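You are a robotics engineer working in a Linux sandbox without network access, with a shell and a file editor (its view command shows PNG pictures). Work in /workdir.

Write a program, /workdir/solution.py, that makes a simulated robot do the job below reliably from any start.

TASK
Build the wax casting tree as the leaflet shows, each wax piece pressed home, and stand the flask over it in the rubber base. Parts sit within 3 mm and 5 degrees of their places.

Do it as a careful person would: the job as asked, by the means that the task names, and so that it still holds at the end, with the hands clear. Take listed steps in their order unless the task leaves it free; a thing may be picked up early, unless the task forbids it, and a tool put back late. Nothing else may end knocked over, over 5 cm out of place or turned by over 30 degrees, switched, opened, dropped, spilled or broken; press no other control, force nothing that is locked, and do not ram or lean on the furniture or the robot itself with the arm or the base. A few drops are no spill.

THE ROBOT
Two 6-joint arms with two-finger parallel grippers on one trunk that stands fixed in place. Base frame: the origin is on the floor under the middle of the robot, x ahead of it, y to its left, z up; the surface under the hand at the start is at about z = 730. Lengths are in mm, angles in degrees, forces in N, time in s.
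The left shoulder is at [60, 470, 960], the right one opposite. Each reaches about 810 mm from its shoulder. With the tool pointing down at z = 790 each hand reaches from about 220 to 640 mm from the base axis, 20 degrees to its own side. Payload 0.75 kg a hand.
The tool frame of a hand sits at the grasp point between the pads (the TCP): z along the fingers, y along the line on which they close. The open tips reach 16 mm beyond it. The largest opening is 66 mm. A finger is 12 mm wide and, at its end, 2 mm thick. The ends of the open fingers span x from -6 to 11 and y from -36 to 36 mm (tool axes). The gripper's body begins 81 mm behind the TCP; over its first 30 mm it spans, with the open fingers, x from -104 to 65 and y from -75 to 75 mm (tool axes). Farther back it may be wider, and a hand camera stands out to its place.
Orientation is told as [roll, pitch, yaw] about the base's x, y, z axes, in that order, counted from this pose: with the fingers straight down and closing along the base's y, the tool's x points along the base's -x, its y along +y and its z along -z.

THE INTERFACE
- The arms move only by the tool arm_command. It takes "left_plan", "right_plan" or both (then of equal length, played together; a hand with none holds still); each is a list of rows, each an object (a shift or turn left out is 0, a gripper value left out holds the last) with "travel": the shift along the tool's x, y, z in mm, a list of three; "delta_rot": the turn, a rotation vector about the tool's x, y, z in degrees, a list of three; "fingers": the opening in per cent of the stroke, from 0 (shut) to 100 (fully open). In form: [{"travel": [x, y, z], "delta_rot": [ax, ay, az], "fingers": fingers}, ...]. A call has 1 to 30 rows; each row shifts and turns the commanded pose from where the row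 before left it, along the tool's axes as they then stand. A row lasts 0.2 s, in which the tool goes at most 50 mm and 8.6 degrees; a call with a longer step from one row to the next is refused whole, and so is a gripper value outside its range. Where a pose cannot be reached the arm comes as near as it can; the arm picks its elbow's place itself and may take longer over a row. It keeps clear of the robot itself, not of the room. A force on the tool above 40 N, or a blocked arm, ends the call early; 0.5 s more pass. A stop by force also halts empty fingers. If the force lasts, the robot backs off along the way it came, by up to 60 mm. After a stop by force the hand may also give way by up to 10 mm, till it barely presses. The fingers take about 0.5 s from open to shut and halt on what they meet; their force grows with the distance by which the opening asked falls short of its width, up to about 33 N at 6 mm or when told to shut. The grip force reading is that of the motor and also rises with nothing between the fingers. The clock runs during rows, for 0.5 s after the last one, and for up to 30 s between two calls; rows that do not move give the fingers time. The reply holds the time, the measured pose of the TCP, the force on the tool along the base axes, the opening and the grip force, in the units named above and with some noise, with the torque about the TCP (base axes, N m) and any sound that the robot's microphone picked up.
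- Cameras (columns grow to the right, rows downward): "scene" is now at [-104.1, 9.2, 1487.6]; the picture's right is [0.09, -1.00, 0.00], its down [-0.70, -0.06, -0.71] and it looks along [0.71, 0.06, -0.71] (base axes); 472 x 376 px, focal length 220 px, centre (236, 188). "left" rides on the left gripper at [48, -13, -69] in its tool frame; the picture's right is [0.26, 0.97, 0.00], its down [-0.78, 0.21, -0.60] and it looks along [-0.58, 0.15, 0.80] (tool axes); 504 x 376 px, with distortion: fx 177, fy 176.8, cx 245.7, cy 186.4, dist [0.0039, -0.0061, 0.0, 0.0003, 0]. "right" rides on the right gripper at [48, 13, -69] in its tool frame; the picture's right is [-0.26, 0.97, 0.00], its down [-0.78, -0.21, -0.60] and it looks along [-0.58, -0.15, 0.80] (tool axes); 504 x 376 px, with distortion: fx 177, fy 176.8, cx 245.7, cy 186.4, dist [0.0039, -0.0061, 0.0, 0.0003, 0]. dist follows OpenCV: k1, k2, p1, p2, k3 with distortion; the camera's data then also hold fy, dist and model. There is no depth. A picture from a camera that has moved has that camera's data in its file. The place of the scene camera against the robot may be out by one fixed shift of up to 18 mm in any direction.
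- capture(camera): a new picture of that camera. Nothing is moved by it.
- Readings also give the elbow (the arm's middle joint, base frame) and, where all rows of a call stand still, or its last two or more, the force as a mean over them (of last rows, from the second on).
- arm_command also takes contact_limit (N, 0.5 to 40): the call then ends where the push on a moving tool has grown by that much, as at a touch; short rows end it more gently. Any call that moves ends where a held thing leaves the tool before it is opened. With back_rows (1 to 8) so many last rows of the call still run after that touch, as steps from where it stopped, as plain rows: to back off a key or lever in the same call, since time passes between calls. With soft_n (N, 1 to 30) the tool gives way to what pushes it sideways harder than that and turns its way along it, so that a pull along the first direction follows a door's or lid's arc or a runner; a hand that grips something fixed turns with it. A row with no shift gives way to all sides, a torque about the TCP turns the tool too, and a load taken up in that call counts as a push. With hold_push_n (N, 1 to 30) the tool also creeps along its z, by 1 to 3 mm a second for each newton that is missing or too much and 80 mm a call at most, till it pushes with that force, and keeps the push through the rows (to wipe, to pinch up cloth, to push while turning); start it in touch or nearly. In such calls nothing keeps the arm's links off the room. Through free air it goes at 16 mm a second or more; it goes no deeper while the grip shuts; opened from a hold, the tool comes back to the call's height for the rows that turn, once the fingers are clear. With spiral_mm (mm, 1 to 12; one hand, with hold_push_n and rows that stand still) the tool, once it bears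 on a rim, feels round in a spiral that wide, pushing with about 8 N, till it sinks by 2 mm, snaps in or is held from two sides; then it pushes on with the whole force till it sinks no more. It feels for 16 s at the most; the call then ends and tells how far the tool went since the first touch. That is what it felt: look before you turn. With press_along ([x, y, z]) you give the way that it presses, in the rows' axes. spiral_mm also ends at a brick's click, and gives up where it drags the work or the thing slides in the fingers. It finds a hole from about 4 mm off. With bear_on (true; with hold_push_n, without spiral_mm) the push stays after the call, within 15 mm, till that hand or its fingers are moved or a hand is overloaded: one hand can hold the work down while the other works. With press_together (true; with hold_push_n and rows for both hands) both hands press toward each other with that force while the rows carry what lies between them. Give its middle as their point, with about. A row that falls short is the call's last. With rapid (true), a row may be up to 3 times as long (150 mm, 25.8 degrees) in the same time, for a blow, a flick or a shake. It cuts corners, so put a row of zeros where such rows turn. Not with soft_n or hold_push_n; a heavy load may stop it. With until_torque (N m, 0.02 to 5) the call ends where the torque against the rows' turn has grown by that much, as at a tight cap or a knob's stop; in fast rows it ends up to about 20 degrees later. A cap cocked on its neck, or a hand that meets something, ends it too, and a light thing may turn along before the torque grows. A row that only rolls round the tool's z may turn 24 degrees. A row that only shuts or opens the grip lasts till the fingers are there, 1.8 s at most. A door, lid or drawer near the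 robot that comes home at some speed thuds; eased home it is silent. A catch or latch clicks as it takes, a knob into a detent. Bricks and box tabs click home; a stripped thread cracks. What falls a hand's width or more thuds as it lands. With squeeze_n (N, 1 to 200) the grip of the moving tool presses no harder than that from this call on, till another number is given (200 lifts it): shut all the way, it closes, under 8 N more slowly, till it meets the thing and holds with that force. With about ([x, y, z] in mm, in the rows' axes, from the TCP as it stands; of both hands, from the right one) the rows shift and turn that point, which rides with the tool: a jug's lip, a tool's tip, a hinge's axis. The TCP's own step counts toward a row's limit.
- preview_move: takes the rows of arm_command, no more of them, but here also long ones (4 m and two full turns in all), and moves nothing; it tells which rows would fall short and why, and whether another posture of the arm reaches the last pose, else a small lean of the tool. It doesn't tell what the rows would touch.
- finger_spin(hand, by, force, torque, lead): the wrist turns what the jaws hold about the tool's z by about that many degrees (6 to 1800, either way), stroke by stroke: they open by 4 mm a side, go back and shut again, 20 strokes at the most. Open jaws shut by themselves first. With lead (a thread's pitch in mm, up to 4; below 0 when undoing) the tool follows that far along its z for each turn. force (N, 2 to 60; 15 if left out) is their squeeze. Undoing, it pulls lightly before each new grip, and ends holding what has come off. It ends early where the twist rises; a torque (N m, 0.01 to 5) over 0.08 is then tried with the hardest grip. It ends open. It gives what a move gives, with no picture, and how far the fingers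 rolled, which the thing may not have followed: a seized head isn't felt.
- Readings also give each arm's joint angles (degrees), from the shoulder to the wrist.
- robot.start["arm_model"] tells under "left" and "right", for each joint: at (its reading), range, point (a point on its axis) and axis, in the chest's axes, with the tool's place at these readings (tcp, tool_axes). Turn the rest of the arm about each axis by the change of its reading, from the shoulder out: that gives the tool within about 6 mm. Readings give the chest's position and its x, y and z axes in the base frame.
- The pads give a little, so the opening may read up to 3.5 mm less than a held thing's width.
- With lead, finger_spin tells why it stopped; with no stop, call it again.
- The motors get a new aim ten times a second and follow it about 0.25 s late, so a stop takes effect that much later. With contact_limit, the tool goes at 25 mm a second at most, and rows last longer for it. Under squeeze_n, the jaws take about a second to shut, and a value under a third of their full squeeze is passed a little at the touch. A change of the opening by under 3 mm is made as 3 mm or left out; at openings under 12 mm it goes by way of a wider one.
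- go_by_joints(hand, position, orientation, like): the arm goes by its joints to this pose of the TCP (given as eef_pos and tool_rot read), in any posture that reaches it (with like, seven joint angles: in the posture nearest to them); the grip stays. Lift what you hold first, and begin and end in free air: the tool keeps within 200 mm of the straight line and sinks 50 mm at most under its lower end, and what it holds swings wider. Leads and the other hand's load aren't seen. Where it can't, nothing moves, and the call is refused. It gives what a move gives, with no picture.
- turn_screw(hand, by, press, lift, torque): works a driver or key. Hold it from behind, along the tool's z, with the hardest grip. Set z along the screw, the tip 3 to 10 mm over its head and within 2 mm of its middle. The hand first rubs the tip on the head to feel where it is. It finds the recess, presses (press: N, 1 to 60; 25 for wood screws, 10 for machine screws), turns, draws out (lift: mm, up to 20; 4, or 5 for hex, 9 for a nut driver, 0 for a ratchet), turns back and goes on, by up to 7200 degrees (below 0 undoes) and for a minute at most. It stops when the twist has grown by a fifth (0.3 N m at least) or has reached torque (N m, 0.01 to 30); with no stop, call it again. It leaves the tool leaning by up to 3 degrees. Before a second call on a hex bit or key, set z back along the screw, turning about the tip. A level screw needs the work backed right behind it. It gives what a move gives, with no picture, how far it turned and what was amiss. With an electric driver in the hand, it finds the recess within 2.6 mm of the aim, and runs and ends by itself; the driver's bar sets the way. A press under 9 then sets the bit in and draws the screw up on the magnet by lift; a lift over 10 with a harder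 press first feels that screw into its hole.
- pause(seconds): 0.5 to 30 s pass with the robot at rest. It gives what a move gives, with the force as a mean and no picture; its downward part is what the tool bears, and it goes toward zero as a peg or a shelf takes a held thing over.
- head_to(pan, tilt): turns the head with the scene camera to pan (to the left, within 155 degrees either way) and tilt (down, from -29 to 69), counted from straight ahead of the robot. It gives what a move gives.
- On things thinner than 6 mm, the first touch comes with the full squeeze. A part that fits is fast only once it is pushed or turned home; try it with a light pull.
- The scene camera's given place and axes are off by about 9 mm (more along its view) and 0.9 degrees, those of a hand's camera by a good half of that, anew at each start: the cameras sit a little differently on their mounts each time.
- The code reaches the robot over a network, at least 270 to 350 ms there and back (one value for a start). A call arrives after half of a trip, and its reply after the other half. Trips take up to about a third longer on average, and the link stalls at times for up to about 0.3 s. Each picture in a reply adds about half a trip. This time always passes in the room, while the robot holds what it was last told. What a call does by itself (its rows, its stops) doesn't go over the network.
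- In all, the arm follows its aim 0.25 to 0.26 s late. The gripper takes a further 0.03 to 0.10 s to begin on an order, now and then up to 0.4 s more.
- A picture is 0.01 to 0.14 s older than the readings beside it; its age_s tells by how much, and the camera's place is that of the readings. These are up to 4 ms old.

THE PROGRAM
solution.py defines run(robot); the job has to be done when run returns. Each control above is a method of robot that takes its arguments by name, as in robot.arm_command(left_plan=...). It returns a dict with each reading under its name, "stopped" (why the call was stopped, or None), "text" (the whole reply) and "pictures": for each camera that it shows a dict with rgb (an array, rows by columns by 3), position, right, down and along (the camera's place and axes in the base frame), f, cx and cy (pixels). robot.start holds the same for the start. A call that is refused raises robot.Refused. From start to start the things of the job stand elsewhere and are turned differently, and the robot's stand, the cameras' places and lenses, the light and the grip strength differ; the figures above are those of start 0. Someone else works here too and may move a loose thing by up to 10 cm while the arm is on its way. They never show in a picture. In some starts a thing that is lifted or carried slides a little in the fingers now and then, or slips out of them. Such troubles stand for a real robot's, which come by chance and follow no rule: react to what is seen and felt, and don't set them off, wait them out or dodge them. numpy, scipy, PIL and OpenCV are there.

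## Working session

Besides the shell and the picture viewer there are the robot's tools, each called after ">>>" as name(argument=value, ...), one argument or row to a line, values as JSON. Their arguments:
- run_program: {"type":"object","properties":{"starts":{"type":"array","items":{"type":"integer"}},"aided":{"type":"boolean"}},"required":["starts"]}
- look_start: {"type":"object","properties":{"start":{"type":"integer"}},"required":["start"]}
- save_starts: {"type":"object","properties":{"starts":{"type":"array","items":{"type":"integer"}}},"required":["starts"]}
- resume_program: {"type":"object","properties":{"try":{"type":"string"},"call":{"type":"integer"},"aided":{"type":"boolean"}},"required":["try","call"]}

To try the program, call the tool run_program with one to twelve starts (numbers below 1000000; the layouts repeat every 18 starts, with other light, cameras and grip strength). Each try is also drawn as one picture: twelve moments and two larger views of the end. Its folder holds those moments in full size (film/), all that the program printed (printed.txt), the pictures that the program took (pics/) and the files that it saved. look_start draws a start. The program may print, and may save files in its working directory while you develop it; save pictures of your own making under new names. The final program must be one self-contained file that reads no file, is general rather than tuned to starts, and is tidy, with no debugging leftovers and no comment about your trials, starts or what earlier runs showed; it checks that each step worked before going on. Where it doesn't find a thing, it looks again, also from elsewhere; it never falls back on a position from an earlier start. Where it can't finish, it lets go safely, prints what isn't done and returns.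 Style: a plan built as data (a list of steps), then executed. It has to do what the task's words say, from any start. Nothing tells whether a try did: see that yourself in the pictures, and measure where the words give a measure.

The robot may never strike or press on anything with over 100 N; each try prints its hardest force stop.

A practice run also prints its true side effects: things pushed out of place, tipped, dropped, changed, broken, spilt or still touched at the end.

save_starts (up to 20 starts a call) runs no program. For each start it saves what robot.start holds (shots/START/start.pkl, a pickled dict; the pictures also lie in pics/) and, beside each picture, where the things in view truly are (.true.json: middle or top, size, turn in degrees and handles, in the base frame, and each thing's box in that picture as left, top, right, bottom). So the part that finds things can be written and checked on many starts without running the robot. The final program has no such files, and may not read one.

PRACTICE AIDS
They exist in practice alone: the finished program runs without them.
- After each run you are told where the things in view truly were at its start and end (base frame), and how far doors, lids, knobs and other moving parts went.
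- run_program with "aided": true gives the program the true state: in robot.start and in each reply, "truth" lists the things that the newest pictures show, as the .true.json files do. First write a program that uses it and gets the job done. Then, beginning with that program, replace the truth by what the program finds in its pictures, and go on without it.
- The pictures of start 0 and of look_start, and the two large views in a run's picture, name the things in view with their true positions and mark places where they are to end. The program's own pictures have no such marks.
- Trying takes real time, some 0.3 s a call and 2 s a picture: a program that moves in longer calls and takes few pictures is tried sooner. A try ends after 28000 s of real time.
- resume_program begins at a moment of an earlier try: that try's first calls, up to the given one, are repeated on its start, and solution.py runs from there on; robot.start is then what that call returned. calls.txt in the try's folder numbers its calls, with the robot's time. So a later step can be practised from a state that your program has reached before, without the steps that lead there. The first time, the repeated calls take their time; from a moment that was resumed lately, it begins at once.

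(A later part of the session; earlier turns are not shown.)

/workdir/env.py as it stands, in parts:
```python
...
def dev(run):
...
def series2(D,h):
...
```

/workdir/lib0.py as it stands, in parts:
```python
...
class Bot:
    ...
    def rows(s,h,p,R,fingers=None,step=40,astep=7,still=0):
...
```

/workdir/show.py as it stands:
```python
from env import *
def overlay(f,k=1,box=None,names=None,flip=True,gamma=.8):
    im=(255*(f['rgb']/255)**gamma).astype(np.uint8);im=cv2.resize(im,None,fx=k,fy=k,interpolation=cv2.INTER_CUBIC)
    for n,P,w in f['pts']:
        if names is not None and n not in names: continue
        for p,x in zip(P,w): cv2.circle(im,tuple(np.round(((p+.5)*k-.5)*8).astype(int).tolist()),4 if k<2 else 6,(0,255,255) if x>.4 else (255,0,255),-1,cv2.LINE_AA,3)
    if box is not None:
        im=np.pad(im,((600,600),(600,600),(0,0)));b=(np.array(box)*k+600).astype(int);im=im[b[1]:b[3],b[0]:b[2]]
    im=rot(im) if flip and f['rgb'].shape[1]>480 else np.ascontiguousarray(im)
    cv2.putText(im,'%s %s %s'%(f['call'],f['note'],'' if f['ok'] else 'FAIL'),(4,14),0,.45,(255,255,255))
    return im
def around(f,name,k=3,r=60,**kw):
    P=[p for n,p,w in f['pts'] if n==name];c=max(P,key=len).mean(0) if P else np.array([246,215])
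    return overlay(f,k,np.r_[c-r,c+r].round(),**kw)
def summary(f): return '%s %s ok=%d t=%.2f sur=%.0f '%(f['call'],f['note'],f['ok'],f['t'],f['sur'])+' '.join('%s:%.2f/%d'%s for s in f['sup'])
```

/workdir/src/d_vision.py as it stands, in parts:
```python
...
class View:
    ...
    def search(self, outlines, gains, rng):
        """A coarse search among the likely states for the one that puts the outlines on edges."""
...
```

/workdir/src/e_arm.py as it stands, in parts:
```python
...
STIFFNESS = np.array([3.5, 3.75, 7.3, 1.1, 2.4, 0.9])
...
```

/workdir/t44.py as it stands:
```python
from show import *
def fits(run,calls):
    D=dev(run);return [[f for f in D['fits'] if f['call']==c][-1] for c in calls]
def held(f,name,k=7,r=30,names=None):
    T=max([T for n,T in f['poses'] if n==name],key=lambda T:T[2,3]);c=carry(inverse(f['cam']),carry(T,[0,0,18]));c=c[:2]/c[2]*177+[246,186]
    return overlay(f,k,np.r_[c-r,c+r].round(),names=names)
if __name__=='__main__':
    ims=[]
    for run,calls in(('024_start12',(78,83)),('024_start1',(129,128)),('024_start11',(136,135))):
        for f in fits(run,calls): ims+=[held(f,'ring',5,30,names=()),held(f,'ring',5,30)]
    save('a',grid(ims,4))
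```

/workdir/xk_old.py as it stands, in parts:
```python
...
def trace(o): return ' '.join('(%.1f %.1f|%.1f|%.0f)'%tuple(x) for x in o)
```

View /workdir/v/a.png

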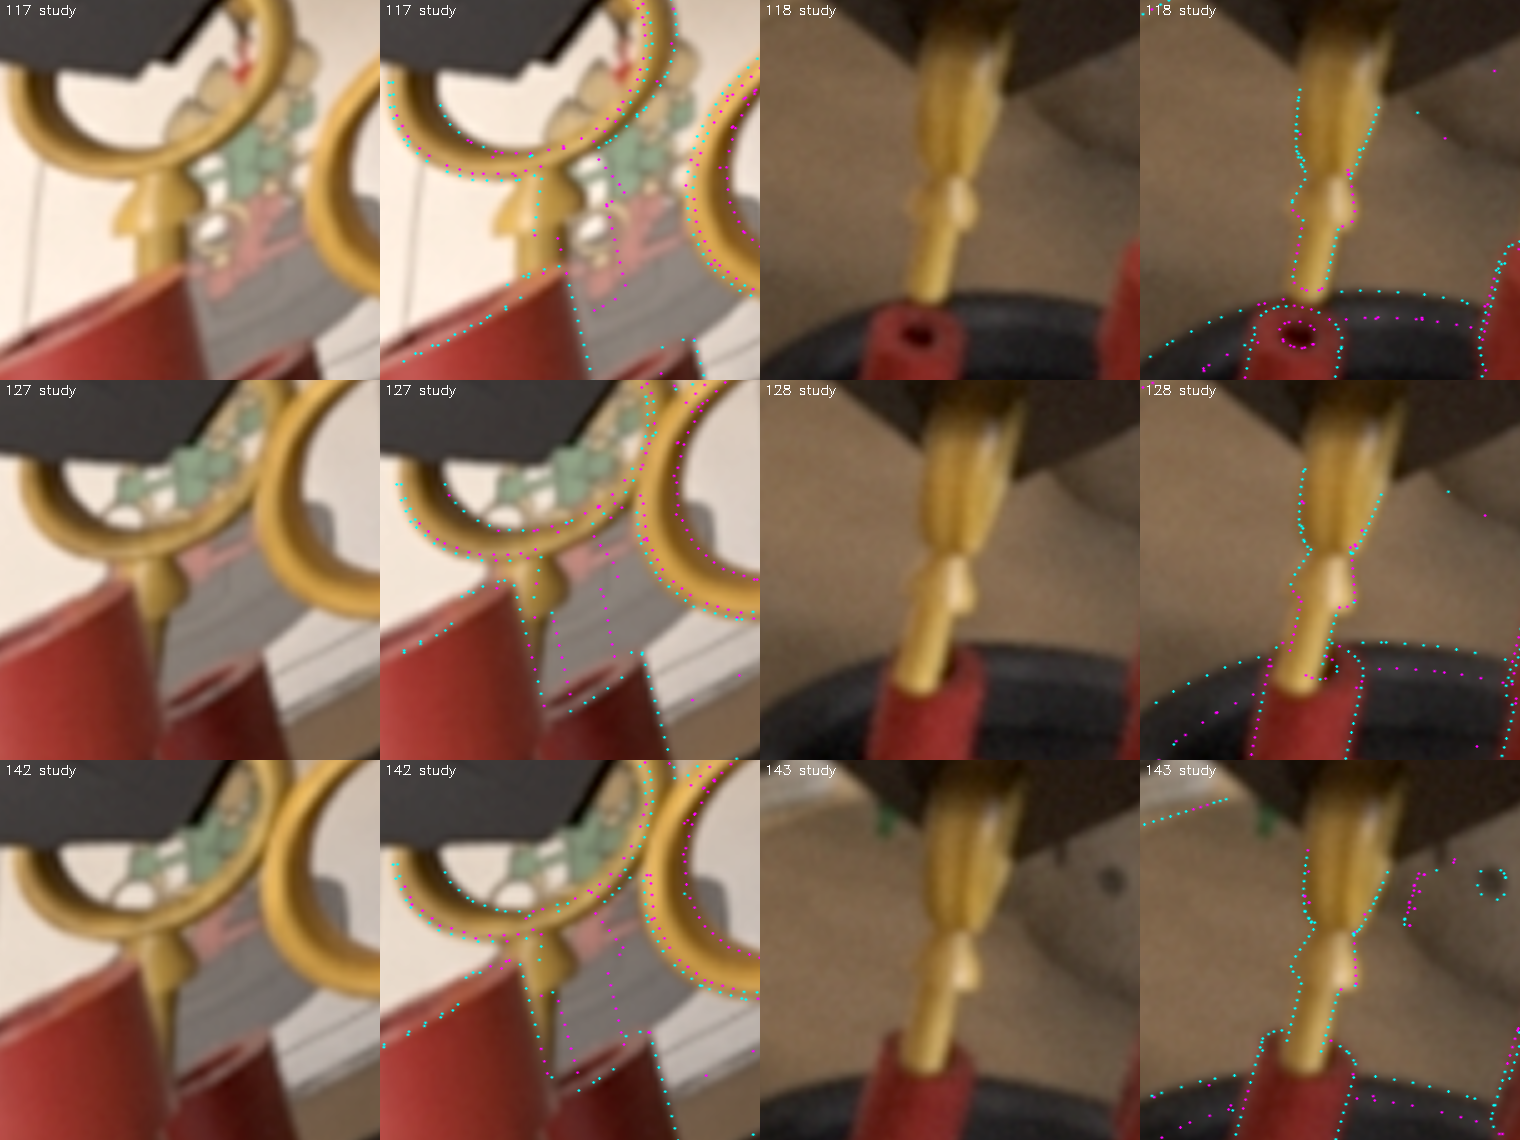

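```bash
cd /workdir; cat replay.py fake.py t40.py t61.py; grep -n "" runs/026_start38/trace.txt | sed -n '/step 6/,$p' | grep -v "confirm\|STASH" | cut -c1-330 | tail -62
```

```text
from env import *
import cProfile,pstats
class Done(BaseException): pass
class Replay:
    class Refused(Exception): pass
    def __init__(s,run,upto): s.log=dev(run)['log'];s.start=s.log[0][2];s.i=0;s.upto=upto
    def __getattr__(s,n):
        def f(**k):
            s.i+=1
            if s.i>=min(s.upto,len(s.log)) or s.log[s.i][0]!=n: print('stop at',s.i,n);raise Done
            return s.log[s.i][2]
        return f
if __name__=='__main__':
    r=Replay(sys.argv[1],int(sys.argv[2]));p=cProfile.Profile();p.enable()
    try: run(r)
    except Done: pass
    p.disable();pstats.Stats(p).sort_stats('cumtime').print_stats(28)
# offline stand-in for the robot: kinematics + friction bands only, no pictures
from env import *
from tools import load
class Fake:
    class Refused(Exception): pass
    def __init__(s,n):
        s.start=S=load(n);s.K={h:Kinematics(S['arm_model'][h],np.array(S['chest position'])) for h in('left','right')}
        s.C={h:toolpose(S,h) for h in s.K};s.q={h:s.K[h].polish(np.array(S[h+'_joint angles'])[JOINTS],s.C[h]) for h in s.K};s.c={h:s.q[h].copy() for h in s.K}
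        s.gap={h:66. for h in s.K};s.t=0;s.calls=s.pics=0;s.W=None;s.width=lambda h:0;s.after=lambda h:None
        s.mount={h:inverse(s.C[h])@picture_pose(S['pictures'][h]) for h in s.K};s.worst=(99,)
    def reply(s):
        r={'stopped':None,'text':'','time_s':s.t}
        for h,K in s.K.items():
            T,P,A=K.chain(s.q[h]);r[h+'_eef_pos']=T[:3,3];r[h+'_tool_rot']=Rotation.from_matrix(T[:3,:3]@TOOL_DOWN.T).as_euler('xyz',degrees=True)
            a=np.zeros(7);a[JOINTS]=s.q[h];r[h+'_joint angles']=a;r[h+'_finger_gap']=s.gap[h];r[h+'_grasp_force']=0
            w=np.linalg.solve(np.c_[np.cross(A,P[4]-P)/1000,A],-FRICTION_SHOWN*STIFFNESS*(s.c[h]-s.q[h]));r[h+'_force']=w[:3];r[h+'_torque']=w[3:]
        return r
    def arm_command(s,left_plan=None,right_plan=None,**k):
        h='left' if left_plan else 'right';rows=left_plan or right_plan;assert len(rows)<=30;K=s.K[h]
        for row in rows:
            tv,dr=np.array(row.get('travel',[0]*3)),np.array(row.get('delta_rot',[0]*3));assert np.linalg.norm(tv)<=50 and np.linalg.norm(dr)<=8.6
            s.C[h]=s.C[h]@twist(np.r_[tv,dr*DEG]);s.c[h]=K.polish(s.c[h],s.C[h],4);s.q[h]=np.clip(s.q[h],s.c[h]-BAND[1],s.c[h]-BAND[0])
            if 'fingers' in row: s.gap[h]=max(row['fingers']*.66,s.width(h) if row['fingers']<5 else 0)
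        dt=len(rows)*.2+.9;s.t+=dt;s.calls+=1;s.q[h]=s.c[h]+(s.q[h]-s.c[h])*np.exp(-1.5/CREEP)
        r=s.reply();r['heard']=s.after(h);return r
    def pause(s,seconds): s.t+=seconds;return s.reply()
    def head_to(s,**k): return s.reply()
    def capture(s,camera):
        s.pics+=1;s.t+=1;p=dict(s.start['pictures'][camera])
        if camera!='scene':
            T=s.K[camera].forward(s.q[camera])@s.mount[camera];p.update(position=T[:3,3],right=T[:3,0],down=T[:3,1],along=T[:3,2])
        return {'pictures':{camera:p}}
from fake import *
import fake,env
LAY={0:((470,70),(-103,-5,-173),(96,-51,56),(18,-157)),1:((420,-80),(-130,-103,120,28),(-51,-270,89),(42,-158)),3:((420,-80),(-70,-114,-6),(-80,-340,102,54),(74,-167)),4:((520,-180),(46,-295,86),(50,-144,179),(-174,9)),5:((470,70),(-80,-260,90,38),(-172,-56,86),(11,-299)),6:((570,20),(31,-131,17),(-128,48,78),(39,-280)),7:((570,-30),(-174,-216,-170),(-162,15,-52),(-3,-260)),8:((470,-30),(-156,-174,-125),(-173,-10,145),(9,-221)),9:((470,-80),(-161,-273,-53),(-156,-28,178),(-5,-239)),10:((470,20),(-202,-150,38,38),(-109,14,130),(30,-285)),11:((520,-130),(-46,-290,52),(61,-235,-1),(-158,19)),12:((470,-30),(-137,29,-168),(-19,-321,-56),(-6,-177)),13:((420,20),(-120,-277,146,28),(40,-308,161),(31,-133)),14:((420,-30),(-121,-203,-68),(-116,-11,33),(69,-280)),15:((470,-130),(-29,-240,153),(107,-80,137),(-133,-20)),16:((470,-80),(102,37,-169),(-136,-284,-116),(-11,-285)),17:((470,20),(-127,-351,-129,38),(-85,-199,-81),(13,-303))}
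G=env.__dict__;G['FLASK_WEIGHT']=0
def fit(s,wanted,scene,rng,needed=()):
    for b in wanted: b.support,b.samples=.8,100
    return True
View.fit=fit
def trial(n,verbose=True):
    r=Fake(n);W=World(r);b,red,green,fl=LAY[n];W.board.T=shift(*b,739)
    for body,p in((W.red,red),(W.green,green),(W.flask,(*fl,0))):
        T=spin(p[2])@spin(p[3] if len(p)>3 else 0,unit(np.array([1,1.,0])) if body is W.red else EX);body.T=shift(p[0],p[1],-carry(T,body.shape.corners)[:,2].min()-(9 if p[0]<-190 or p[1]<-335 else 0))@T
    W.things=[W.board,W.base]+[x for v in W.stock.values() for x in v];W.fixtures+=[W.body(k,W.board,np.eye(4)) for k in('table','leaflet')]
    cur={};log=[]
    def wrap_(name,f):
        o=G[name];G[name]=lambda *a,**k:f(o,*a,**k);return o
    def shut(o,arm,body,grip): r.width=lambda h:grip.width;return o(arm,body,grip)
    def ins(o,world,m):
        cur['m']=m;g=m.grip;q=m.arm.exact(m.seat.world()@spin(m.turn)@g.hold)
        log.append('%s%s t%d%s s%.0f b%.0f%s'%(m.arm.name[0].upper(),m.body.name,angle_between(-g.hold[:3,2],EZ)+.5,' k%d'%g.askew if g.askew else ' EDGE' if g.width>15 else '',q[1],q[4],' RELAY' if m.seat.parent is W.board else ''));return o(world,m)
    def obs(o,world,arm,seat):
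        ok=o(world,arm,seat);log[-1]+=' o%d'%np.linalg.norm(world.other(arm).camera.position-seat.world()[:3,3]) if ok else ' NOOBS';return ok
    def ent(o,m):
        if m.seat.snaps: return o(m)
        m.arm.slide(m.goal(0));return True
    old={k:wrap_(k,f) for k,f in(('enter',ent),('shut_on',shut),('insert',ins),('post_observer',obs))}
    def after(h):
        m=cur.get('m')
        if m and m.arm.held and m.arm.name==h:
            T=r.K[h].forward(r.q[h])@m.body.T;p=carry(inverse(m.seat.world()),T[:3,3])
            if p[2]<1 and np.hypot(*p[:2])<15: return 'snap'
    r.after=after;t0=time.time();clear_hands(W)
    try:
        for what,act,args in make_plan(W)[2:]:
            act(W,*args)
            if act in (G['take_stance'],G['turn_tree']): log.append('TURN %.0f'%heading(W.base.T))
    except Trouble as e:
        log.append('FAIL '+what+': '+str(e))
    G.update(old);print(n,'cpu %.0f sim %.0f calls %d pics %d'%(time.time()-t0,r.t,r.calls,r.pics),'; '.join(log),flush=True)
if __name__=='__main__':
    for n in sys.argv[1:]: trial(int(n))
from t40 import *
def mkw(n):
    r=Fake(n);W=World(r);b,red,green,fl=LAY[n];W.board.T=shift(*b,739)
    W.things=[W.board,W.base];W.fixtures+=[W.body(k,W.board,np.eye(4)) for k in('table','leaflet')];return W
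if __name__=='__main__':
  for n in (4,6,7,11):
    W=mkw(n);f=W.stock['fan'][0];W.things.append(f);print('layout',n,np.linalg.norm(W.left.kinematics.upper),np.linalg.norm(W.left.kinematics.fore),W.left.kinematics.wrist)
    for arm in W.arms:
        for g in GRIPS['fan']:
            T=f.world()@g.take;c=reach_cost(arm,T[None],(0,HOVER))[0]
            if c<1e9: print(' ',arm.name,'edge' if g.width>15 else 'face','tilt %.0f cost %.1f room %.1f'%(angle_between(-g.hold[:3,2],EZ),c,pick_headroom(W,arm,f,g)),arm.angles_for(T[None])[0].round())
263:[598 1268s]   lower False (-1.4 -1.2|21.1|-6) (-0.8 -3.1|20.9|-4) (-0.2 -2.4|19.1|-4) (0.9 -2.7|17.9|-4) (0.6 -2.4|15.8|-4) (0.3 -2.6|14.5|-3) (0.4 -2.4|14.4|-6) (0.3 -2.2|14.6|-6) (-0.1 -3.9|15.0|-2) (0.2 -2.9|14.5|-5) (0.4 -2.3|14.6|-6) (0.3 -4.9|15.0|-2) (0.2 -2.8|14.5|-6) (0.0 -1.8|14.6|-7) (-0.3 -4.7|15.0|-2)
264:[601 1270s]   study [(600, 1, 1), (601, 1, 3)] sup 0.64/221 at [ 0.1 -5.6 15.4 -1.7  0.2 -0.1] sd [0.17 0.18 0.15] slip [-0.7  0.5  0.2  3.7 -1.4 -1.3]
265:[604 1275s]   study [(603, 1, 1), (604, 1, 2)] sup 0.62/211 at [ 0.1 -6.1 23.  -1.9 -0.  -0.4] sd [0.17 0.17 0.15] slip [-0.7  0.5  0.4  3.7 -1.3 -1.7]
266:[607 1280s]   study [(606, 1, 2), (607, 1, 2)] sup 0.63/216 at [ 0.  -2.  24.4 -0.4 -0.1  0.1] sd [0.16 0.17 0.15] slip [-0.7  0.5  0.4  3.7 -1.3 -1.4]
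267:[621 1303s]   lower False (0.0 -2.0|24.4|-6) (-0.5 -2.4|22.3|-5) (0.2 -4.3|22.0|1) (-0.0 -3.0|21.3|-2) (0.5 -1.3|19.7|-0) (0.0 -2.9|19.7|-0) (0.2 -3.3|19.4|-0) (0.3 -3.0|18.7|0) (0.3 -1.5|17.1|0) (0.4 -2.5|16.8|0) (0.5 -3.1|16.5|0) (0.7 -3.7|16.2|1) (0.2 -2.1|15.6|-4) (0.2 -2.4|15.6|-3) (0.3 -3.0|15.6|-0)
268:[624 1305s]   study [(623, 1, 2), (624, 1, 8)] sup 0.64/217 at [ 0.8 -2.6 15.2 -0.5 -0.1  0. ] sd [0.18 0.18 0.15] slip [-0.7  0.5  0.1  3.7 -1.4 -1.3]
269:[627 1310s]   study [(626, 1, 1), (627, 1, 2)] sup 0.61/208 at [-0.2 -2.6 23.7 -0.5  0.1 -0.2] sd [0.17 0.17 0.15] slip [-0.7  0.5  0.   3.7 -1.4 -1.2]
270:[627 1310s]   TROUBLE the flask does not go in
271:[631 1328s]   observer True [-165.  112.  126.] own [-74. -41. 336.]
272:[633 1328s]   study [(632, 1, 25), (633, 1, 5)] sup 0.57/185 at [  2.1  -0.5 149.   -0.1   0.   -0.9] sd [0.33 0.27 0.27] slip [-0.9  0.5  0.4  3.7 -1.4 -1.2]
273:[636 1334s]   study [(635, 1, 6), (636, 1, 1)] sup 0.53/182 at [  2.7  -3.3 122.1  -0.5  -0.2   0.1] sd [0.26 0.2  0.19] slip [-0.9  0.6  0.3  3.7 -1.4 -1.2]
274:[640 1341s]   study [(639, 1, 5), (640, 1, 3)] sup 0.52/182 at [ 0.4 -2.9 99.3 -0.5  0.   0.2] sd [0.24 0.19 0.18] slip [-0.8  0.5  0.2  3.8 -1.3 -1.3]
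275:[647 1353s]   study [(646, 1, 2), (647, 1, 2)] sup 0.55/198 at [ 1.5 -3.6 74.9 -0.7 -0.1 -0.1] sd [0.24 0.18 0.17] slip [-0.6  0.5  0.   3.8 -1.4 -1.4]
276:[651 1360s]   study [(650, 1, 2), (651, 1, 2)] sup 0.61/206 at [ 1.1 -2.9 50.  -0.5  0.  -0.1] sd [0.2  0.17 0.17] slip [-0.6  0.4  0.1  3.7 -1.4 -1.5]
277:[655 1367s]   study [(654, 1, 1), (655, 1, 2)] sup 0.61/222 at [ 1.  -3.6 25.7 -0.4 -0.1  0.3] sd [0.17 0.17 0.17] slip [-0.5  0.4 -0.2  3.8 -1.4 -1.6]
278:[669 1390s]   lower False (0.5 -0.6|122.4|-11) (-2.6 -0.6|101.0|-9) (0.4 -2.1|101.0|-0) (0.5 -1.3|100.1|1) (0.5 -1.1|99.7|-2) (0.2 -0.4|73.6|-8) (0.6 -0.4|49.4|-7) (1.0 -3.6|25.7|2) (0.9 -0.8|23.8|-5) (0.4 -1.1|24.0|-3) (0.3 -3.2|24.3|1) (0.4 -1.4|22.6|0) (0.0 -2.7|22.3|1) (0.0 -2.0|21.9|-4) (-0.3 -2.0|21.6|0) (-0.0 -2.2|20.
279:[672 1392s]   study [(671, 1, 4), (672, 1, 8)] sup 0.65/226 at [ 0.4 -2.  13.  -0.1 -0.4 -0.1] sd [0.18 0.19 0.17] slip [-0.3  0.2 -0.5  3.8 -1.4 -1.7]
280:[675 1398s]   study [(674, 1, 0), (675, 1, 3)] sup 0.63/212 at [ 0.7 -2.6 22.3 -0.  -0.4  0.4] sd [0.18 0.18 0.17] slip [-0.5  0.2 -0.4  3.8 -1.5 -1.6]
281:[678 1402s]   study [(677, 1, 1), (678, 1, 2)] sup 0.63/216 at [ 0.3 -2.  20.5 -0.2  0.   0.3] sd [0.17 0.17 0.16] slip [-0.4  0.2 -0.5  3.7 -1.5 -1.6]
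282:[692 1425s]   lower False (0.3 -2.0|20.5|-5) (-0.1 -1.8|19.6|-5) (-0.3 -2.4|18.7|-4) (-0.4 -1.2|17.6|-4) (-0.2 -1.4|15.4|-5) (-0.4 -1.0|13.5|-4) (-0.4 -2.1|12.3|-4) (-0.1 -0.4|13.0|-9) (-0.3 -3.8|13.4|-3) (0.1 -0.4|13.0|-9) (-0.1 -3.4|14.0|-3) (0.1 -0.8|13.6|-9) (-0.3 -4.3|14.7|-3) (-0.0 -1.9|14.3|-8) (0.1 -0.5|14.3|-9)
283:[695 1427s]   study [(694, 1, 0), (695, 1, 2)] sup 0.65/229 at [ 0.6 -1.4 15.  -1.   0.  -0.1] sd [0.18 0.18 0.17] slip [-0.3  0.2 -0.5  3.8 -1.5 -1.8]
284:[698 1432s]   study [(697, 1, 0), (698, 1, 3)] sup 0.65/222 at [ 1.5 -2.5 23.9 -1.2 -0.1  0.3] sd [0.18 0.18 0.16] slip [-0.4  0.2 -0.5  3.8 -1.5 -1.7]
285:[701 1437s]   study [(700, 1, 1), (701, 1, 3)] sup 0.63/217 at [-0.7 -0.6 24.4 -0.   0.1  0.4] sd [0.18 0.17 0.16] slip [-0.5  0.2 -0.4  3.8 -1.5 -1.6]
286:[715 1460s]   lower False (-0.7 -0.6|24.4|-6) (-0.4 -1.9|23.9|-5) (-0.5 -2.8|24.0|-0) (-0.4 -2.4|23.6|-0) (0.3 -1.7|22.9|1) (-0.2 -0.6|20.0|0) (-0.4 -1.8|19.9|0) (-0.4 -2.5|19.5|1) (-0.2 -1.4|19.0|-4) (-0.3 -3.1|19.1|1) (-0.3 -1.6|17.7|-1) (-0.3 -1.5|17.5|-3) (-0.3 -1.3|17.4|-5) (-0.4 -3.1|17.4|1) (-0.2 -0.9|15.4|-1)
287:[718 1462s]   study [(717, 1, 1), (718, 1, 3)] sup 0.66/219 at [ 2.1 -1.4 15.2 -0.2 -0.1  0.6] sd [0.18 0.18 0.17] slip [-0.4  0.2 -0.6  3.7 -1.5 -1.5]
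288:[721 1467s]   study [(720, 1, 0), (721, 1, 3)] sup 0.59/214 at [ 3.7 -2.7 23.2 -0.5 -0.4  0.5] sd [0.17 0.17 0.16] slip [-0.4  0.3 -0.6  3.7 -1.5 -1.6]
289:[724 1472s]   study [(723, 1, 0), (724, 1, 2)] sup 0.65/211 at [-0.1 -2.3 24.5 -0.5  0.   0. ] sd [0.17 0.17 0.16] slip [-0.4  0.3 -0.5  3.7 -1.5 -1.6]
290:[738 1495s]   lower False (-0.1 -2.3|24.5|-5) (0.5 -4.2|24.8|1) (0.7 -1.5|22.4|-2) (0.6 -1.1|22.2|-6) (0.6 -2.2|22.9|-5) (0.5 -3.9|23.1|1) (0.5 -1.9|21.1|-2) (0.5 -1.1|20.9|-6) (0.6 -2.1|21.6|-5) (0.2 -4.3|22.2|1) (0.4 -2.6|20.8|-2) (0.5 -0.8|19.2|-1) (0.6 -1.4|19.7|-5) (0.7 -2.2|18.8|-4) (0.5 -3.4|18.9|0)
291:[741 1497s]   study [(740, 1, 1), (741, 1, 4)] sup 0.66/216 at [ 1.7 -3.9 18.7 -0.6 -0.   0.4] sd [0.18 0.19 0.17] slip [-0.4  0.2 -0.7  3.7 -1.5 -1.5]
292:[744 1502s]   study [(743, 1, 1), (744, 1, 4)] sup 0.63/213 at [ 2.4 -3.6 23.1 -0.4 -0.2  0.7] sd [0.17 0.18 0.16] slip [-0.4  0.2 -0.7  3.7 -1.5 -1.6]
293:[747 1506s]   study [(746, 1, 0), (747, 1, 1)] sup 0.63/214 at [-0.1 -2.2 23.2 -0.3  0.1  0.2] sd [0.17 0.17 0.16] slip [-0.4  0.2 -0.7  3.7 -1.6 -1.6]
294:[761 1530s]   lower False (-0.1 -2.2|23.2|-5) (-0.9 -3.0|23.3|-2) (-0.8 -1.7|21.8|-2) (-0.3 -1.4|20.4|-2) (0.1 -1.8|19.1|-2) (0.4 -1.3|17.3|-2) (-0.0 -3.2|16.9|-1) (-0.0 -0.6|14.5|-1) (-0.0 -1.7|13.2|-1) (0.1 -0.3|13.0|-7) (-0.1 -1.9|14.1|-4) (-0.1 -2.3|14.4|-6) (0.2 -0.6|14.5|-7) (0.4 -3.1|13.7|-1) (0.1 -1.3|13.7|-7)
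295:[764 1531s]   study [(763, 1, 1), (764, 1, 3)] sup 0.64/223 at [ 0.5 -2.7 14.5 -1.1  0.1  0.1] sd [0.18 0.19 0.17] slip [-0.4  0.3 -0.6  3.7 -1.6 -1.7]
296:[767 1537s]   study [(766, 1, 1), (767, 1, 4)] sup 0.64/217 at [ 1.6 -2.6 22.9 -1.  -0.2  0.5] sd [0.17 0.18 0.16] slip [-0.5  0.3 -0.7  3.7 -1.6 -1.5]
297:[770 1542s]   study [(769, 1, 0), (770, 1, 1)] sup 0.61/207 at [-0.3 -3.3 25.7 -0.7  0.1 -0. ] sd [0.17 0.17 0.16] slip [-0.5  0.3 -0.7  3.7 -1.6 -1.6]
298:[784 1564s]   lower False (-0.3 -3.3|25.7|-6) (-0.6 -4.7|24.7|1) (0.4 -3.2|24.5|-5) (0.3 -3.0|23.3|0) (0.3 -3.0|22.9|0) (0.4 -2.8|22.6|-5) (0.2 -4.1|22.7|0) (0.1 -1.9|20.7|-2) (0.1 -1.9|20.6|-5) (0.2 -2.6|20.8|-4) (0.4 -4.8|20.9|1) (0.4 -3.1|19.7|-2) (0.4 -2.0|18.3|-1) (0.3 -1.6|18.0|-2) (0.2 -3.2|17.8|-5)
299:[787 1566s]   study [(786, 1, 0), (787, 1, 4)] sup 0.66/215 at [ 0.7 -4.4 19.3 -0.7  0.1 -0.4] sd [0.19 0.19 0.17] slip [-0.4  0.3 -0.8  3.7 -1.6 -1.6]
300:[790 1571s]   study [(789, 1, 0), (790, 1, 3)] sup 0.63/210 at [ 0.4 -5.1 23.7 -0.8  0.2 -0.4] sd [0.18 0.17 0.16] slip [-0.5  0.3 -0.8  3.7 -1.6 -1.6]
301:[790 1571s]   TROUBLE the flask does not go in
302:[802 1619s]  inspect flask [ 5. 12. 70.] False [ -17.    26.     0.     0.    -0.  -111.2] world [397.   -3.3 809.3] sup 0.14/164
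303:[806 1632s]  inspect flask [ 47. -36.  70.] False [  34.   -13.     0.     0.    -0.  -143.2] world [448.  -42.  809.5] sup 0.05/227
304:[810 1643s]  inspect flask [-127.   45.   70.] True [-126.2   45.9    1.    -0.3   -0.   117.6] world [287.5  16.7 809.9] sup 0.61/158
305:[810 1643s] PICK right flask at [-126.2   45.9    1. ] tilt 20 askew 0 to [0. 0. 8.]    cpu 241
309:[819 1665s]  shut: off [ 0.4  0.1  0.2 -0.2  0.5 -0.4] gap 1.7 F [-4. -7. -0.]
310:[821 1668s]   study [(821, 1, 5)] sup 0.52/129 at [131.7  26.2  14.7  -0.2   0.5 -31.1] sd [0.24 0.32 0.33] slip [-0.5  0.5  1.  -0.4 -1.3  1. ]
311:[821 1668s]  held: gap 1.7 slip [-0.5  0.5  1.  -0.4 -1.3  1. ] F [ 0.  0. -6.]
312:[824 1684s]   observer True [ 72. 170. 145.] own [  1. -84. 334.]
313:[826 1684s]   study [(825, 1, 5), (826, 1, 6)] sup 0.46/145 at [  1.5   0.  146.3  -0.3  -0.5   0. ] sd [0.36 0.4  0.23] slip [-0.6  0.7  1.1 -0.6 -1.3  1.2]
314:[829 1690s]   study [(828, 1, 3), (829, 1, 2), (828, 1, 2), (829, 1, 5)] sup 0.43/164 at [  2.2  -1.  119.   -0.   -0.3   1. ] sd [0.18 0.31 0.16] slip [-1.2  0.5  0.9 -0.9 -1.3  2. ]
315:[834 1700s]   study [(833, 1, 2), (834, 1, 3)] sup 0.43/181 at [ 2.2 -0.1 93.4  0.3 -0.3  0.2] sd [0.16 0.24 0.16] slip [-1.2  0.5  0.7 -0.8 -1.3  2. ]
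316:[838 1707s]   study [(837, 1, 2), (838, 1, 4)] sup 0.49/206 at [ 1.8 -0.1 69.4  0.1 -0.1  0.2] sd [0.15 0.22 0.16] slip [-1.2  0.5  0.7 -0.8 -1.3  2.1]
317:[842 1714s]   study [(841, 1, 2), (842, 1, 5)] sup 0.53/211 at [ 2.5 -0.7 47.7 -0.2 -0.1  0. ] sd [0.15 0.2  0.17] slip [-1.2  0.6  0.8 -0.8 -1.3  2.1]
318:[847 1722s]   study [(846, 1, 2), (847, 1, 9)] sup 0.63/231 at [ 1.3 -1.7 23.1 -0.3  0.1  0.3] sd [0.13 0.18 0.17] slip [-1.2  0.6  0.7 -0.8 -1.3  2.2]
319:[861 1746s]   lower False (0.6 -1.6|119.9|1) (0.5 -0.4|118.1|2) (0.4 -0.8|94.0|-2) (1.1 -0.3|69.5|-1) (1.1 -0.4|46.6|-4) (1.0 0.4|48.1|-7) (1.3 -1.7|23.1|2) (1.3 -1.7|21.8|-3) (0.3 -2.3|21.4|1) (0.3 0.1|19.8|-4) (0.1 -0.8|17.7|-6) (0.2 -0.5|16.1|-5) (0.9 -2.0|14.8|1) (1.1 0.1|13.9|-3) (0.7 -0.6|15.4|-6) (0.4 -0.9|15.5|-4) (0
320:[864 1747s]   study [(863, 1, 0), (864, 1, 11)] sup 0.65/232 at [ 1.7 -0.7 11.3  0.2 -0.1  0.6] sd [0.16 0.22 0.17] slip [-1.3  0.5  0.7 -0.8 -1.4  2.2]
321:[867 1753s]   study [(866, 1, 1), (867, 1, 7)] sup 0.66/224 at [ 2.7 -0.3 21.3  0.2 -0.2  0.7] sd [0.15 0.2  0.16] slip [-1.3  0.6  0.6 -0.9 -1.4  2.3]
322:[870 1757s]   study [(869, 1, 1), (870, 1, 4)] sup 0.64/235 at [ 2.3  1.5 18.8  0.4 -0.3  0.1] sd [0.14 0.18 0.16] slip [-1.3  0.6  0.7 -0.9 -1.4  2.3]
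323:[876 1769s]   lower True (2.3 1.5|18.8|-5) (-0.2 -1.4|19.2|-3) (-0.3 -1.3|19.1|-3) (-0.1 0.4|16.6|-3) (-0.3 -0.1|14.5|-4) (0.1 -0.2|12.7|-3) (0.5 -0.8|11.7|-3)
324:[878 1776s]   enter True 4~: (0.6 1.8|3.9|-3) 4~: (0.8 1.3|0.9|-1) []
325:[881 1778s]   study [(880, 1, 4), (881, 1, 10)] sup 0.61/215 at [ 0.2  0.9  1.1 -0.   0.1 -0.8] sd [0.14 0.23 0.15] slip [-1.4  0.7  0.9 -1.2 -1.3  2.4]
327:[885 1787s]  released flask at [ -0.8  -1.1   1.3  -0.1   0.3 149.8] sup 0.73/153 base [-1.   0.  -0.2  0.2  0.3  0.5]
329:[885 1787s] === step 10 take the hands clear cpu 265
```

```bash
cd /workdir; for r in 025_start1 025_start12 025_start26 025_start32 026_start22 026_start29; do echo $r; sed -n '/stand the flask/,$p' runs/$r/trace.txt | grep "lower\|enter\|PICK\|released" | sed 's/lower \(True\|False\) .*\(([^)]*) ([^)]*) ([^)]*)\)$/lower \1 ... \2/' | cut -c1-200; done
```

```text
025_start1
[355 1104s] PICK right flask at [  41.5 -157.6    0.5] tilt 20 askew 0 to [ 0.  0. 10.]  cpu 368
[382 1240s]   lower False (4.0 -3.6|10.0|1)
[391 1294s]   lower False (4.3 -5.2|9.3|-2)
[407 1368s]   lower True ... (0.4 -0.6|11.0|-4) (0.3 -0.4|11.0|-4) (0.6 -0.4|8.5|-0)
[408 1371s]   enter False 4~: (2.3 -3.3|-1.8|1) []
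[415 1394s]  released flask at [ -0.1  -0.2  -0.    0.6  -0.1 -89.4] sup 0.43/180 base [-1.2 -0.9  0.1  0.   0.1 -1. ]
025_start12
[354 1090s] PICK right flask at [  -6.2 -176.9    0.3] tilt 20 askew 0 to [ 0.  0. 10.]  cpu 368
[379 1237s]   lower False (1.0 5.9|8.5|7)
[388 1284s]   lower False (1.3 4.2|9.3|-3)
[397 1334s]   lower False (3.1 7.0|9.1|-3)
[408 1400s]   lower False ... (2.5 3.2|12.2|-2) (-0.5 0.7|12.4|-1) (-0.2 1.4|9.5|-1)
[417 1432s]   lower False (3.3 2.7|9.4|-5)
[426 1480s]   lower False (1.1 5.8|9.1|-3)
025_start26
[24 82s] PICK right flask at [   8.7 -221.2    0.1] tilt 20 askew 0 to [ 0.  0. 10.]  cpu 25
[47 188s]   lower False (1.9 4.6|8.5|6)
[56 226s]   lower False (0.9 4.5|9.3|-4)
[68 276s]   lower True ... (-0.2 2.9|12.3|-4) (-0.3 1.6|10.4|-1) (-0.6 1.1|10.2|-2)
[69 280s]   enter False 4~: (-1.1 4.6|-1.9|3) []
[76 300s]  released flask at [ -0.1  -0.4  -0.3  -0.1  -0.4 150.6] sup 0.71/194 base [-0.3 -0.7 -0.  -0.1  0.1 -4.3]
025_start32
[25 83s] PICK right flask at [  68.4 -280.8   -0.5] tilt 20 askew 0 to [ 0.  0. 10.]  cpu 24
[49 159s]   lower False (1.4 2.8|8.8|5)
[58 192s]   lower False (1.6 5.2|9.5|-3)
[69 241s]   lower True ... (0.5 2.5|15.3|-7) (0.8 -0.9|13.0|-2) (0.7 0.5|8.8|-2)
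[70 245s]   enter True 4~: (1.2 3.0|-2.3|2) []
[74 252s]  released flask at [   0.1   -0.1   -0.3    0.2    0.2 -179.2] sup 0.80/95 base [-0.3 -0.7 -0.  -0.   0.1  0.6]
026_start22
[489 1067s] PICK right flask at [-174.     8.7    0.3] tilt 20 askew 0 to [0. 0. 8.]    cpu 104
[536 1166s]   lower False ... (-0.1 -0.6|13.5|-5) (-0.4 -0.6|13.7|-2) (-0.8 -0.0|12.1|-1)
[559 1200s]   lower False ... (-0.4 0.1|14.7|-9) (-2.3 -0.3|14.0|-2) (-1.3 -0.1|13.8|-8)
[582 1234s]   lower True ... (1.7 0.4|12.2|-1) (1.6 0.3|12.3|-5) (0.9 0.1|12.8|-5)
[585 1244s]   enter False 4~: (-0.7 -1.8|10.8|2) 4~: (-1.3 -1.6|11.4|2) 5~: (-0.4 -1.3|11.3|3) []
[608 1279s]   lower True ... (-0.0 0.3|13.7|-1) (0.2 0.1|12.2|-2) (-0.3 -0.2|12.1|-0)
[610 1286s]   enter True 4~: (-1.0 0.1|5.6|-3) 4~: (1.7 0.3|0.7|-7) []
[617 1298s]  released flask at [  -0.8    0.4    0.3   -0.5    0.  -165.1] sup 0.70/164 base [-0.9 -0.2 -0.   0.1  0.1  2.6]
026_start29
[543 1251s] PICK right flask at [-158.1   18.7    0.3] tilt 20 askew 0 to [0. 0. 8.]    cpu 111
[592 1358s]   lower False ... (1.0 1.1|15.1|-0) (0.6 1.2|14.7|-1) (0.2 1.0|14.3|-4)
[615 1392s]   lower False ... (0.9 1.7|14.8|-4) (0.0 0.0|14.6|-6) (0.3 0.9|15.3|-4)
[638 1428s]   lower False ... (-0.4 1.3|15.1|-8) (-0.3 1.4|15.3|-4) (-0.2 1.4|13.1|-2)
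[661 1462s]   lower False ... (0.4 1.6|15.1|0) (0.3 0.7|14.5|-2) (0.7 1.7|15.2|-5)
[680 1492s]   lower True ... (-1.1 1.0|14.1|-9) (-0.4 0.3|14.8|-8) (-1.0 -1.1|10.7|-4)
[683 1503s]   enter True 4~: (1.1 -0.5|5.4|-1) 4~: (-0.9 -0.3|2.8|-4) 5~: (3.2 0.7|-0.3|4) []
[690 1515s]  released flask at [  0.3  -0.4   1.3   0.1  -0.  -29.9] sup 0.72/107 base [ 0.7  0.1 -0.1 -0.   0.1 -1.5]
```

```bash
cd /workdir; cat > t63.py <<'E'
from t44 import *
D=dev('026_start38')
S=series2(D,'right' if 'right_plan' in D['log'][682][1] else 'left')
for j,i in enumerate(S['i']):
    if 676<=i<=693:
        k=D['log'][i][1];rows=k.get('right_plan') or k.get('left_plan') or []
        print(i,len(rows),np.round(rows[0]['travel'],1) if rows else '', 'dq',(S['q'][j]-S['q'][j-1]).round(2),'c-q',(S['c'][j]-S['q'][j]).round(2),'tau/k',(-S['tau'][j]/STIFFNESS).round(2))
print(S['q'][j],S['q'][list(S['i']).index(682)])
E
python3 t63.py
```

```text
676 5 [-2.3  1.4 -9. ] dq [ 0.29 -0.16  0.73 -0.69 -0.81  0.73] c-q [ 0.26 -2.77  0.34 -0.24 -0.52  0.13] tau/k [ 0.1  -1.57  0.01 -0.18 -0.17 -0.08]
679 3 [ 2.3 -1.7  1.9] dq [ 0.09 -0.14  0.44 -0.13 -0.35  0.13] c-q [-0.1  -2.61  0.38  0.06 -0.63 -0.4 ] tau/k [-0.01 -1.48  0.04 -0.13 -0.16 -0.04]
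680 3 [1.4 0.4 2.8] dq [-0.07 -0.02  0.24  0.16 -0.4  -0.18] c-q [-0.01 -2.46  0.54 -0.05 -0.77 -0.28] tau/k [-0.08 -1.42  0.03 -0.09 -0.17 -0.06]
681 3 [0.8 0.5 0.5] dq [-0.   -0.05  0.28 -0.03 -0.14 -0.01] c-q [ 0.03 -2.49  0.56 -0.02 -0.85 -0.27] tau/k [-0.06 -1.44  0.03 -0.07 -0.19 -0.01]
682 3 [1.  1.5 2.9] dq [ 0.02 -0.04  0.58  0.03 -0.77 -0.03] c-q [ 0.16 -2.32  0.37 -0.08 -0.63 -0.12] tau/k [ 0.05 -1.38  0.03 -0.14 -0.16 -0.08]
683 3 [1.7 0.  3.4] dq [ 0.03 -0.07  0.55 -0.08 -0.62  0.13] c-q [ 0.1  -2.04  0.24  0.08 -0.62 -0.38] tau/k [ 0.02 -1.29  0.04 -0.1  -0.16 -0.04]
684 3 [1.4 0.8 4. ] dq [-0.   -0.02  0.35  0.07 -0.65 -0.06] c-q [ 0.17 -1.74  0.27  0.04 -0.65 -0.33] tau/k [ 0.05 -1.12  0.02 -0.1  -0.18 -0.  ]
685 3 [-2.5 -2.5 -2.9] dq [ 0.03 -0.05 -0.14 -0.07  0.5   0.07] c-q [-0.06 -1.57 -0.56  0.13 -0.28 -0.54] tau/k [-0.03 -0.95 -0.38 -0.13  0.11 -0.09]
686 3 [2.9 1.9 4.5] dq [-0.03 -0.01  0.12  0.15 -0.72 -0.2 ] c-q [ 0.11 -1.48  0.28  0.01 -0.6  -0.32] tau/k [ 0.04 -0.91 -0.03 -0.07 -0.17 -0.06]
687 3 [-2.5 -2.8 -5.3] dq [-0.03  0.02 -0.15  0.04  0.81 -0.08] c-q [-0.13 -1.68 -0.48 -0.   -0.3  -0.41] tau/k [-0.08 -0.96 -0.38 -0.13  0.11 -0.07]
688 3 [2.8 1.7 4.8] dq [ 0.05 -0.05  0.07 -0.07 -0.59  0.03] c-q [-0.06 -1.48  0.35  0.11 -0.75 -0.44] tau/k [-0.04 -0.91 -0.02 -0.13 -0.18 -0.08]
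689 3 [-2.5 -1.7 -4.2] dq [-0.01 -0.03  0.   -0.02  0.46  0.08] c-q [-0.18 -1.56 -0.48  0.1  -0.28 -0.55] tau/k [-0.15 -0.89 -0.4  -0.12  0.09 -0.05]
690 3 [3.1 2.  4.7] dq [-0.07 -0.01 -0.02  0.16 -0.58 -0.22] c-q [ 0.03 -1.47  0.56 -0.02 -0.8  -0.31] tau/k [-0.04 -0.89 -0.01 -0.12 -0.16 -0.05]
691 3 [-2.6 -1.9 -5. ] dq [ 0.05 -0.04  0.02 -0.12  0.42  0.11] c-q [-0.18 -1.62 -0.3   0.08 -0.18 -0.46] tau/k [-0.11 -0.98 -0.28 -0.1   0.09 -0.1 ]
692 3 [-0.3  0.1 -2.5] dq [-0.06 -0.01 -0.06  0.1   0.33 -0.03] c-q [-0.13 -1.9  -0.24 -0.05 -0.22 -0.39] tau/k [-0.04 -1.06 -0.28 -0.15  0.1  -0.06]
693 5 [0.7 0.5 2.3] dq [ 0.   -0.06  0.01 -0.02 -0.18  0.03] c-q [-0.02 -1.07 -0.19  0.08 -0.48 -0.42] tau/k [ 0.01 -0.72 -0.14 -0.14 -0.14 -0.07]
[ -0.39   0.09 105.02   1.2   62.04  -0.9 ] [ 53.3   29.41  79.76   6.5   50.49 -24.11]
```

```bash
cd /workdir; cat > t64.py <<'E'
from env import *
for run in ('026_start38','026_start24','026_start22','026_start29'):
    D=dev(run);last={};print(run)
    for i,(n,k,r) in enumerate(D['log']):
        out=[]
        for t in r.get('truth',[]) or []:
            nm=t['name'].split()[0]
            if nm in('red','green','rubber') or 'board' in t['name']:
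                near=np.hypot(*(np.array(t['centre'][:2])-last.get('bc',[0,0])))<8
                if nm=='rubber': last['bc']=t['centre'][:2]
                if (near or nm=='casting') and t['centre'][2]<850:
                    v=int(t['yaw'])
                    if last.get(nm)!=v: out.append('%s%d'%(nm[:2],v));last[nm]=v
        if r.get('heard'): out.append('SNAP')
        if out: print('%d:'%i+','.join(out),end=' ')
    print()
E
python3 t64.py; cat > t65.py <<'E'
import re,glob,numpy as np
np.set_printoptions(suppress=True,precision=1,linewidth=160)
for f in sorted(glob.glob('runs/02[456]*/trace.txt')):
    last=None
    for l in open(f):
        if 'PICK' in l: last=None;name=l.split()[4];ph='pick'
        if 'lower' in l: ph='contact'
        m=re.search(r'study.*slip \[(.*?)\]',l)
        if m and ph!='contact':
            s=np.array(m.group(1).split(),float)
            if last is None: last=np.zeros(6)
            d=s-last;last=s
            if np.abs(d[:3]).max()>2 or np.abs(d[3:]).max()>3.5: print(f[5:16],l.split()[0],name,d)
E
python3 t65.py
```

```text
026_start38
0:ca-90 1:ru-90 44:re-180 47:re-179 54:re-178 55:re-177 58:SNAP 59:re-176,ru-89 71:re-178,ru-91 96:re-179,ru-92 98:SNAP 163:re-178,ru-91 168:re-179,ru-92 207:re-180,ru-93 223:re-179,ru-92 224:re-178,ru-91 226:SNAP 250:re-179,ru-92 252:SNAP 277:re-178,ru-91 278:SNAP 296:gr2 298:gr3 301:gr2 306:gr3 308:gr4 309:SNAP 340:SNAP 366:re-177,gr5,ru-90 369:SNAP 398:re-175,gr7,ru-88 399:re-176,gr6,ru-89 401:SNAP 426:re-178,gr4,ru-91 427:SNAP 456:SNAP 602:re-177,ru-90 877:gr5 
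026_start24
0:ca-90 1:ru-90 39:re90 54:re89 55:re88 57:SNAP 74:re118,ru-60 103:SNAP 131:SNAP 157:re117,ru-61 158:SNAP 187:SNAP 
026_start22
0:ca-90 1:ru-90 65:re-6 66:re-7 69:re-1 80:re-2 81:re-4 85:SNAP 86:ru-91 87:re-5 98:re-4,ru-90 99:re0,ru-86 129:re1,ru-85 132:SNAP 162:re0,ru-86 163:SNAP 191:re1 192:ru-85 193:ru-86 194:re0,SNAP 225:re-1,ru-87 229:SNAP 249:gr179 256:re0,gr180 257:gr179 258:SNAP 290:re-1 293:SNAP 325:re0,gr180,ru-86 327:SNAP 381:gr179 382:re-1,ru-87 384:SNAP 449:re-2,gr178,ru-88 451:SNAP 485:SNAP 
026_start29
0:ca-90 1:ru-90 43:re90 60:SNAP 120:re89,ru-91 123:SNAP 150:ru-92 152:SNAP 153:ru-91 183:re90,ru-90 184:ru-91,SNAP 202:ru-90 218:ru-91 221:SNAP 222:ru-90 288:gr90 296:gr91 297:gr90 298:gr91 301:SNAP 331:SNAP 360:SNAP 361:gr90 362:gr91 425:SNAP 481:gr90 482:re91,gr91 485:ru-89,SNAP 538:re90,ru-90 539:SNAP 541:re91 681:ru-89 
024_start1/ [75 ring [-0.3 -0.3 -0.6  0.2 -3.5 -1.5]
024_start1/ [126 ring [-0.2 -0.2 -0.1 -0.3  4.2 -1. ]
024_start1/ [150 ring [-1.   0.1  0.8  0.  -4.8 -1.4]
024_start1/ [191 ring [ 0.5  0.3  0.1  1.7 -4.2 -0.3]
024_start11 [68 ring [ 2.3  0.   0.6 -0.3 -4.3  0.1]
024_start11 [99 ring [-2.5  0.3 -0.3 -0.3 -7.3 -0.9]
024_start11 [128 ring [-0.4 -0.3 -1.  -0.1 -4.1  0.3]
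024_start11 [157 ring [  2.1   0.   -1.8  -1.5 -10.6   0.4]
024_start11 [162 ring [-2.7  0.1  1.4  0.6 -1.2 -0.8]
024_start11 [192 ring [-1.  -0.2 -0.7  0.2 -6.5 -0.7]
024_start11 [194 ring [ 3.4  0.1 -1.9 -0.1 -2.8  0.7]
024_start11 [197 ring [-3.   0.4  0.8 -1.1 -2.6  0.9]
024_start12 [76 ring [ 0.2  0.2 -0.7  0.6 -4.9 -0.4]
024_start12 [162 ring [-0.2  0.2 -1.5 -0.  -4.4 -0.6]
024_start12 [243 ring [-1.3 -0.3  0.6  1.4 -5.5  0.6]
024_start7/ [42 red [-0.8 -0.  -0.4 -1.  -3.8  0.1]
024_start7/ [90 ring [ 0.3 -0.2 -0.5  1.4 -6.8 -1.4]
024_start7/ [93 ring [-1.4 -0.3  0.4 -0.3  3.8 -0.3]
024_start7/ [132 ring [-1.3 -0.2  0.9 -0.4  4.1 -0.6]
024_start7/ [154 ring [ 0.7 -0.   0.  -1.1 -4.9  0.3]
024_start7/ [191 ring [-0.6 -0.1  0.3 -0.5  5.2 -0.3]
024_start7/ [254 leaf [-2.4 -0.3  0.5  0.2 -3.3  1.3]
025_start12 [370 flask [ 0.3 -0.3 -0.3  3.6  0.1  0.1]
025_start26 [38 flask [ 2.1  0.3  0.1  0.1 -0.1 -2.9]
026_start22 [68 red [-0.1  0.  -0.5  0.7 -0.2 -6.3]
026_start22 [498 flask [-1.   0.3 -0.3  3.9 -0.8 -1. ]
026_start29 [171 ring [ 1.9 -0.4  2.8 -1.7 -1.7  0.2]
026_start29 [203 ring [ 0.4 -0.2  1.9 -1.9 -4.3  0.6]
026_start29 [286 green [ 1.   0.1 -0.3 -0.7  7.2  3.4]
026_start29 [468 leaf [ 0.4 -0.   0.8  0.1 -5.7 -0. ]
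026_start38 [43 red [-0.6  0.   0.2  0.2 -4.8  0.4]
026_start38 [418 leaf [ 0.9  0.3  3.5 -0.1  2.2  0.1]
026_start38 [471 flask [-2.3  0.1  0.3  3.1 -1.1  0.9]
```

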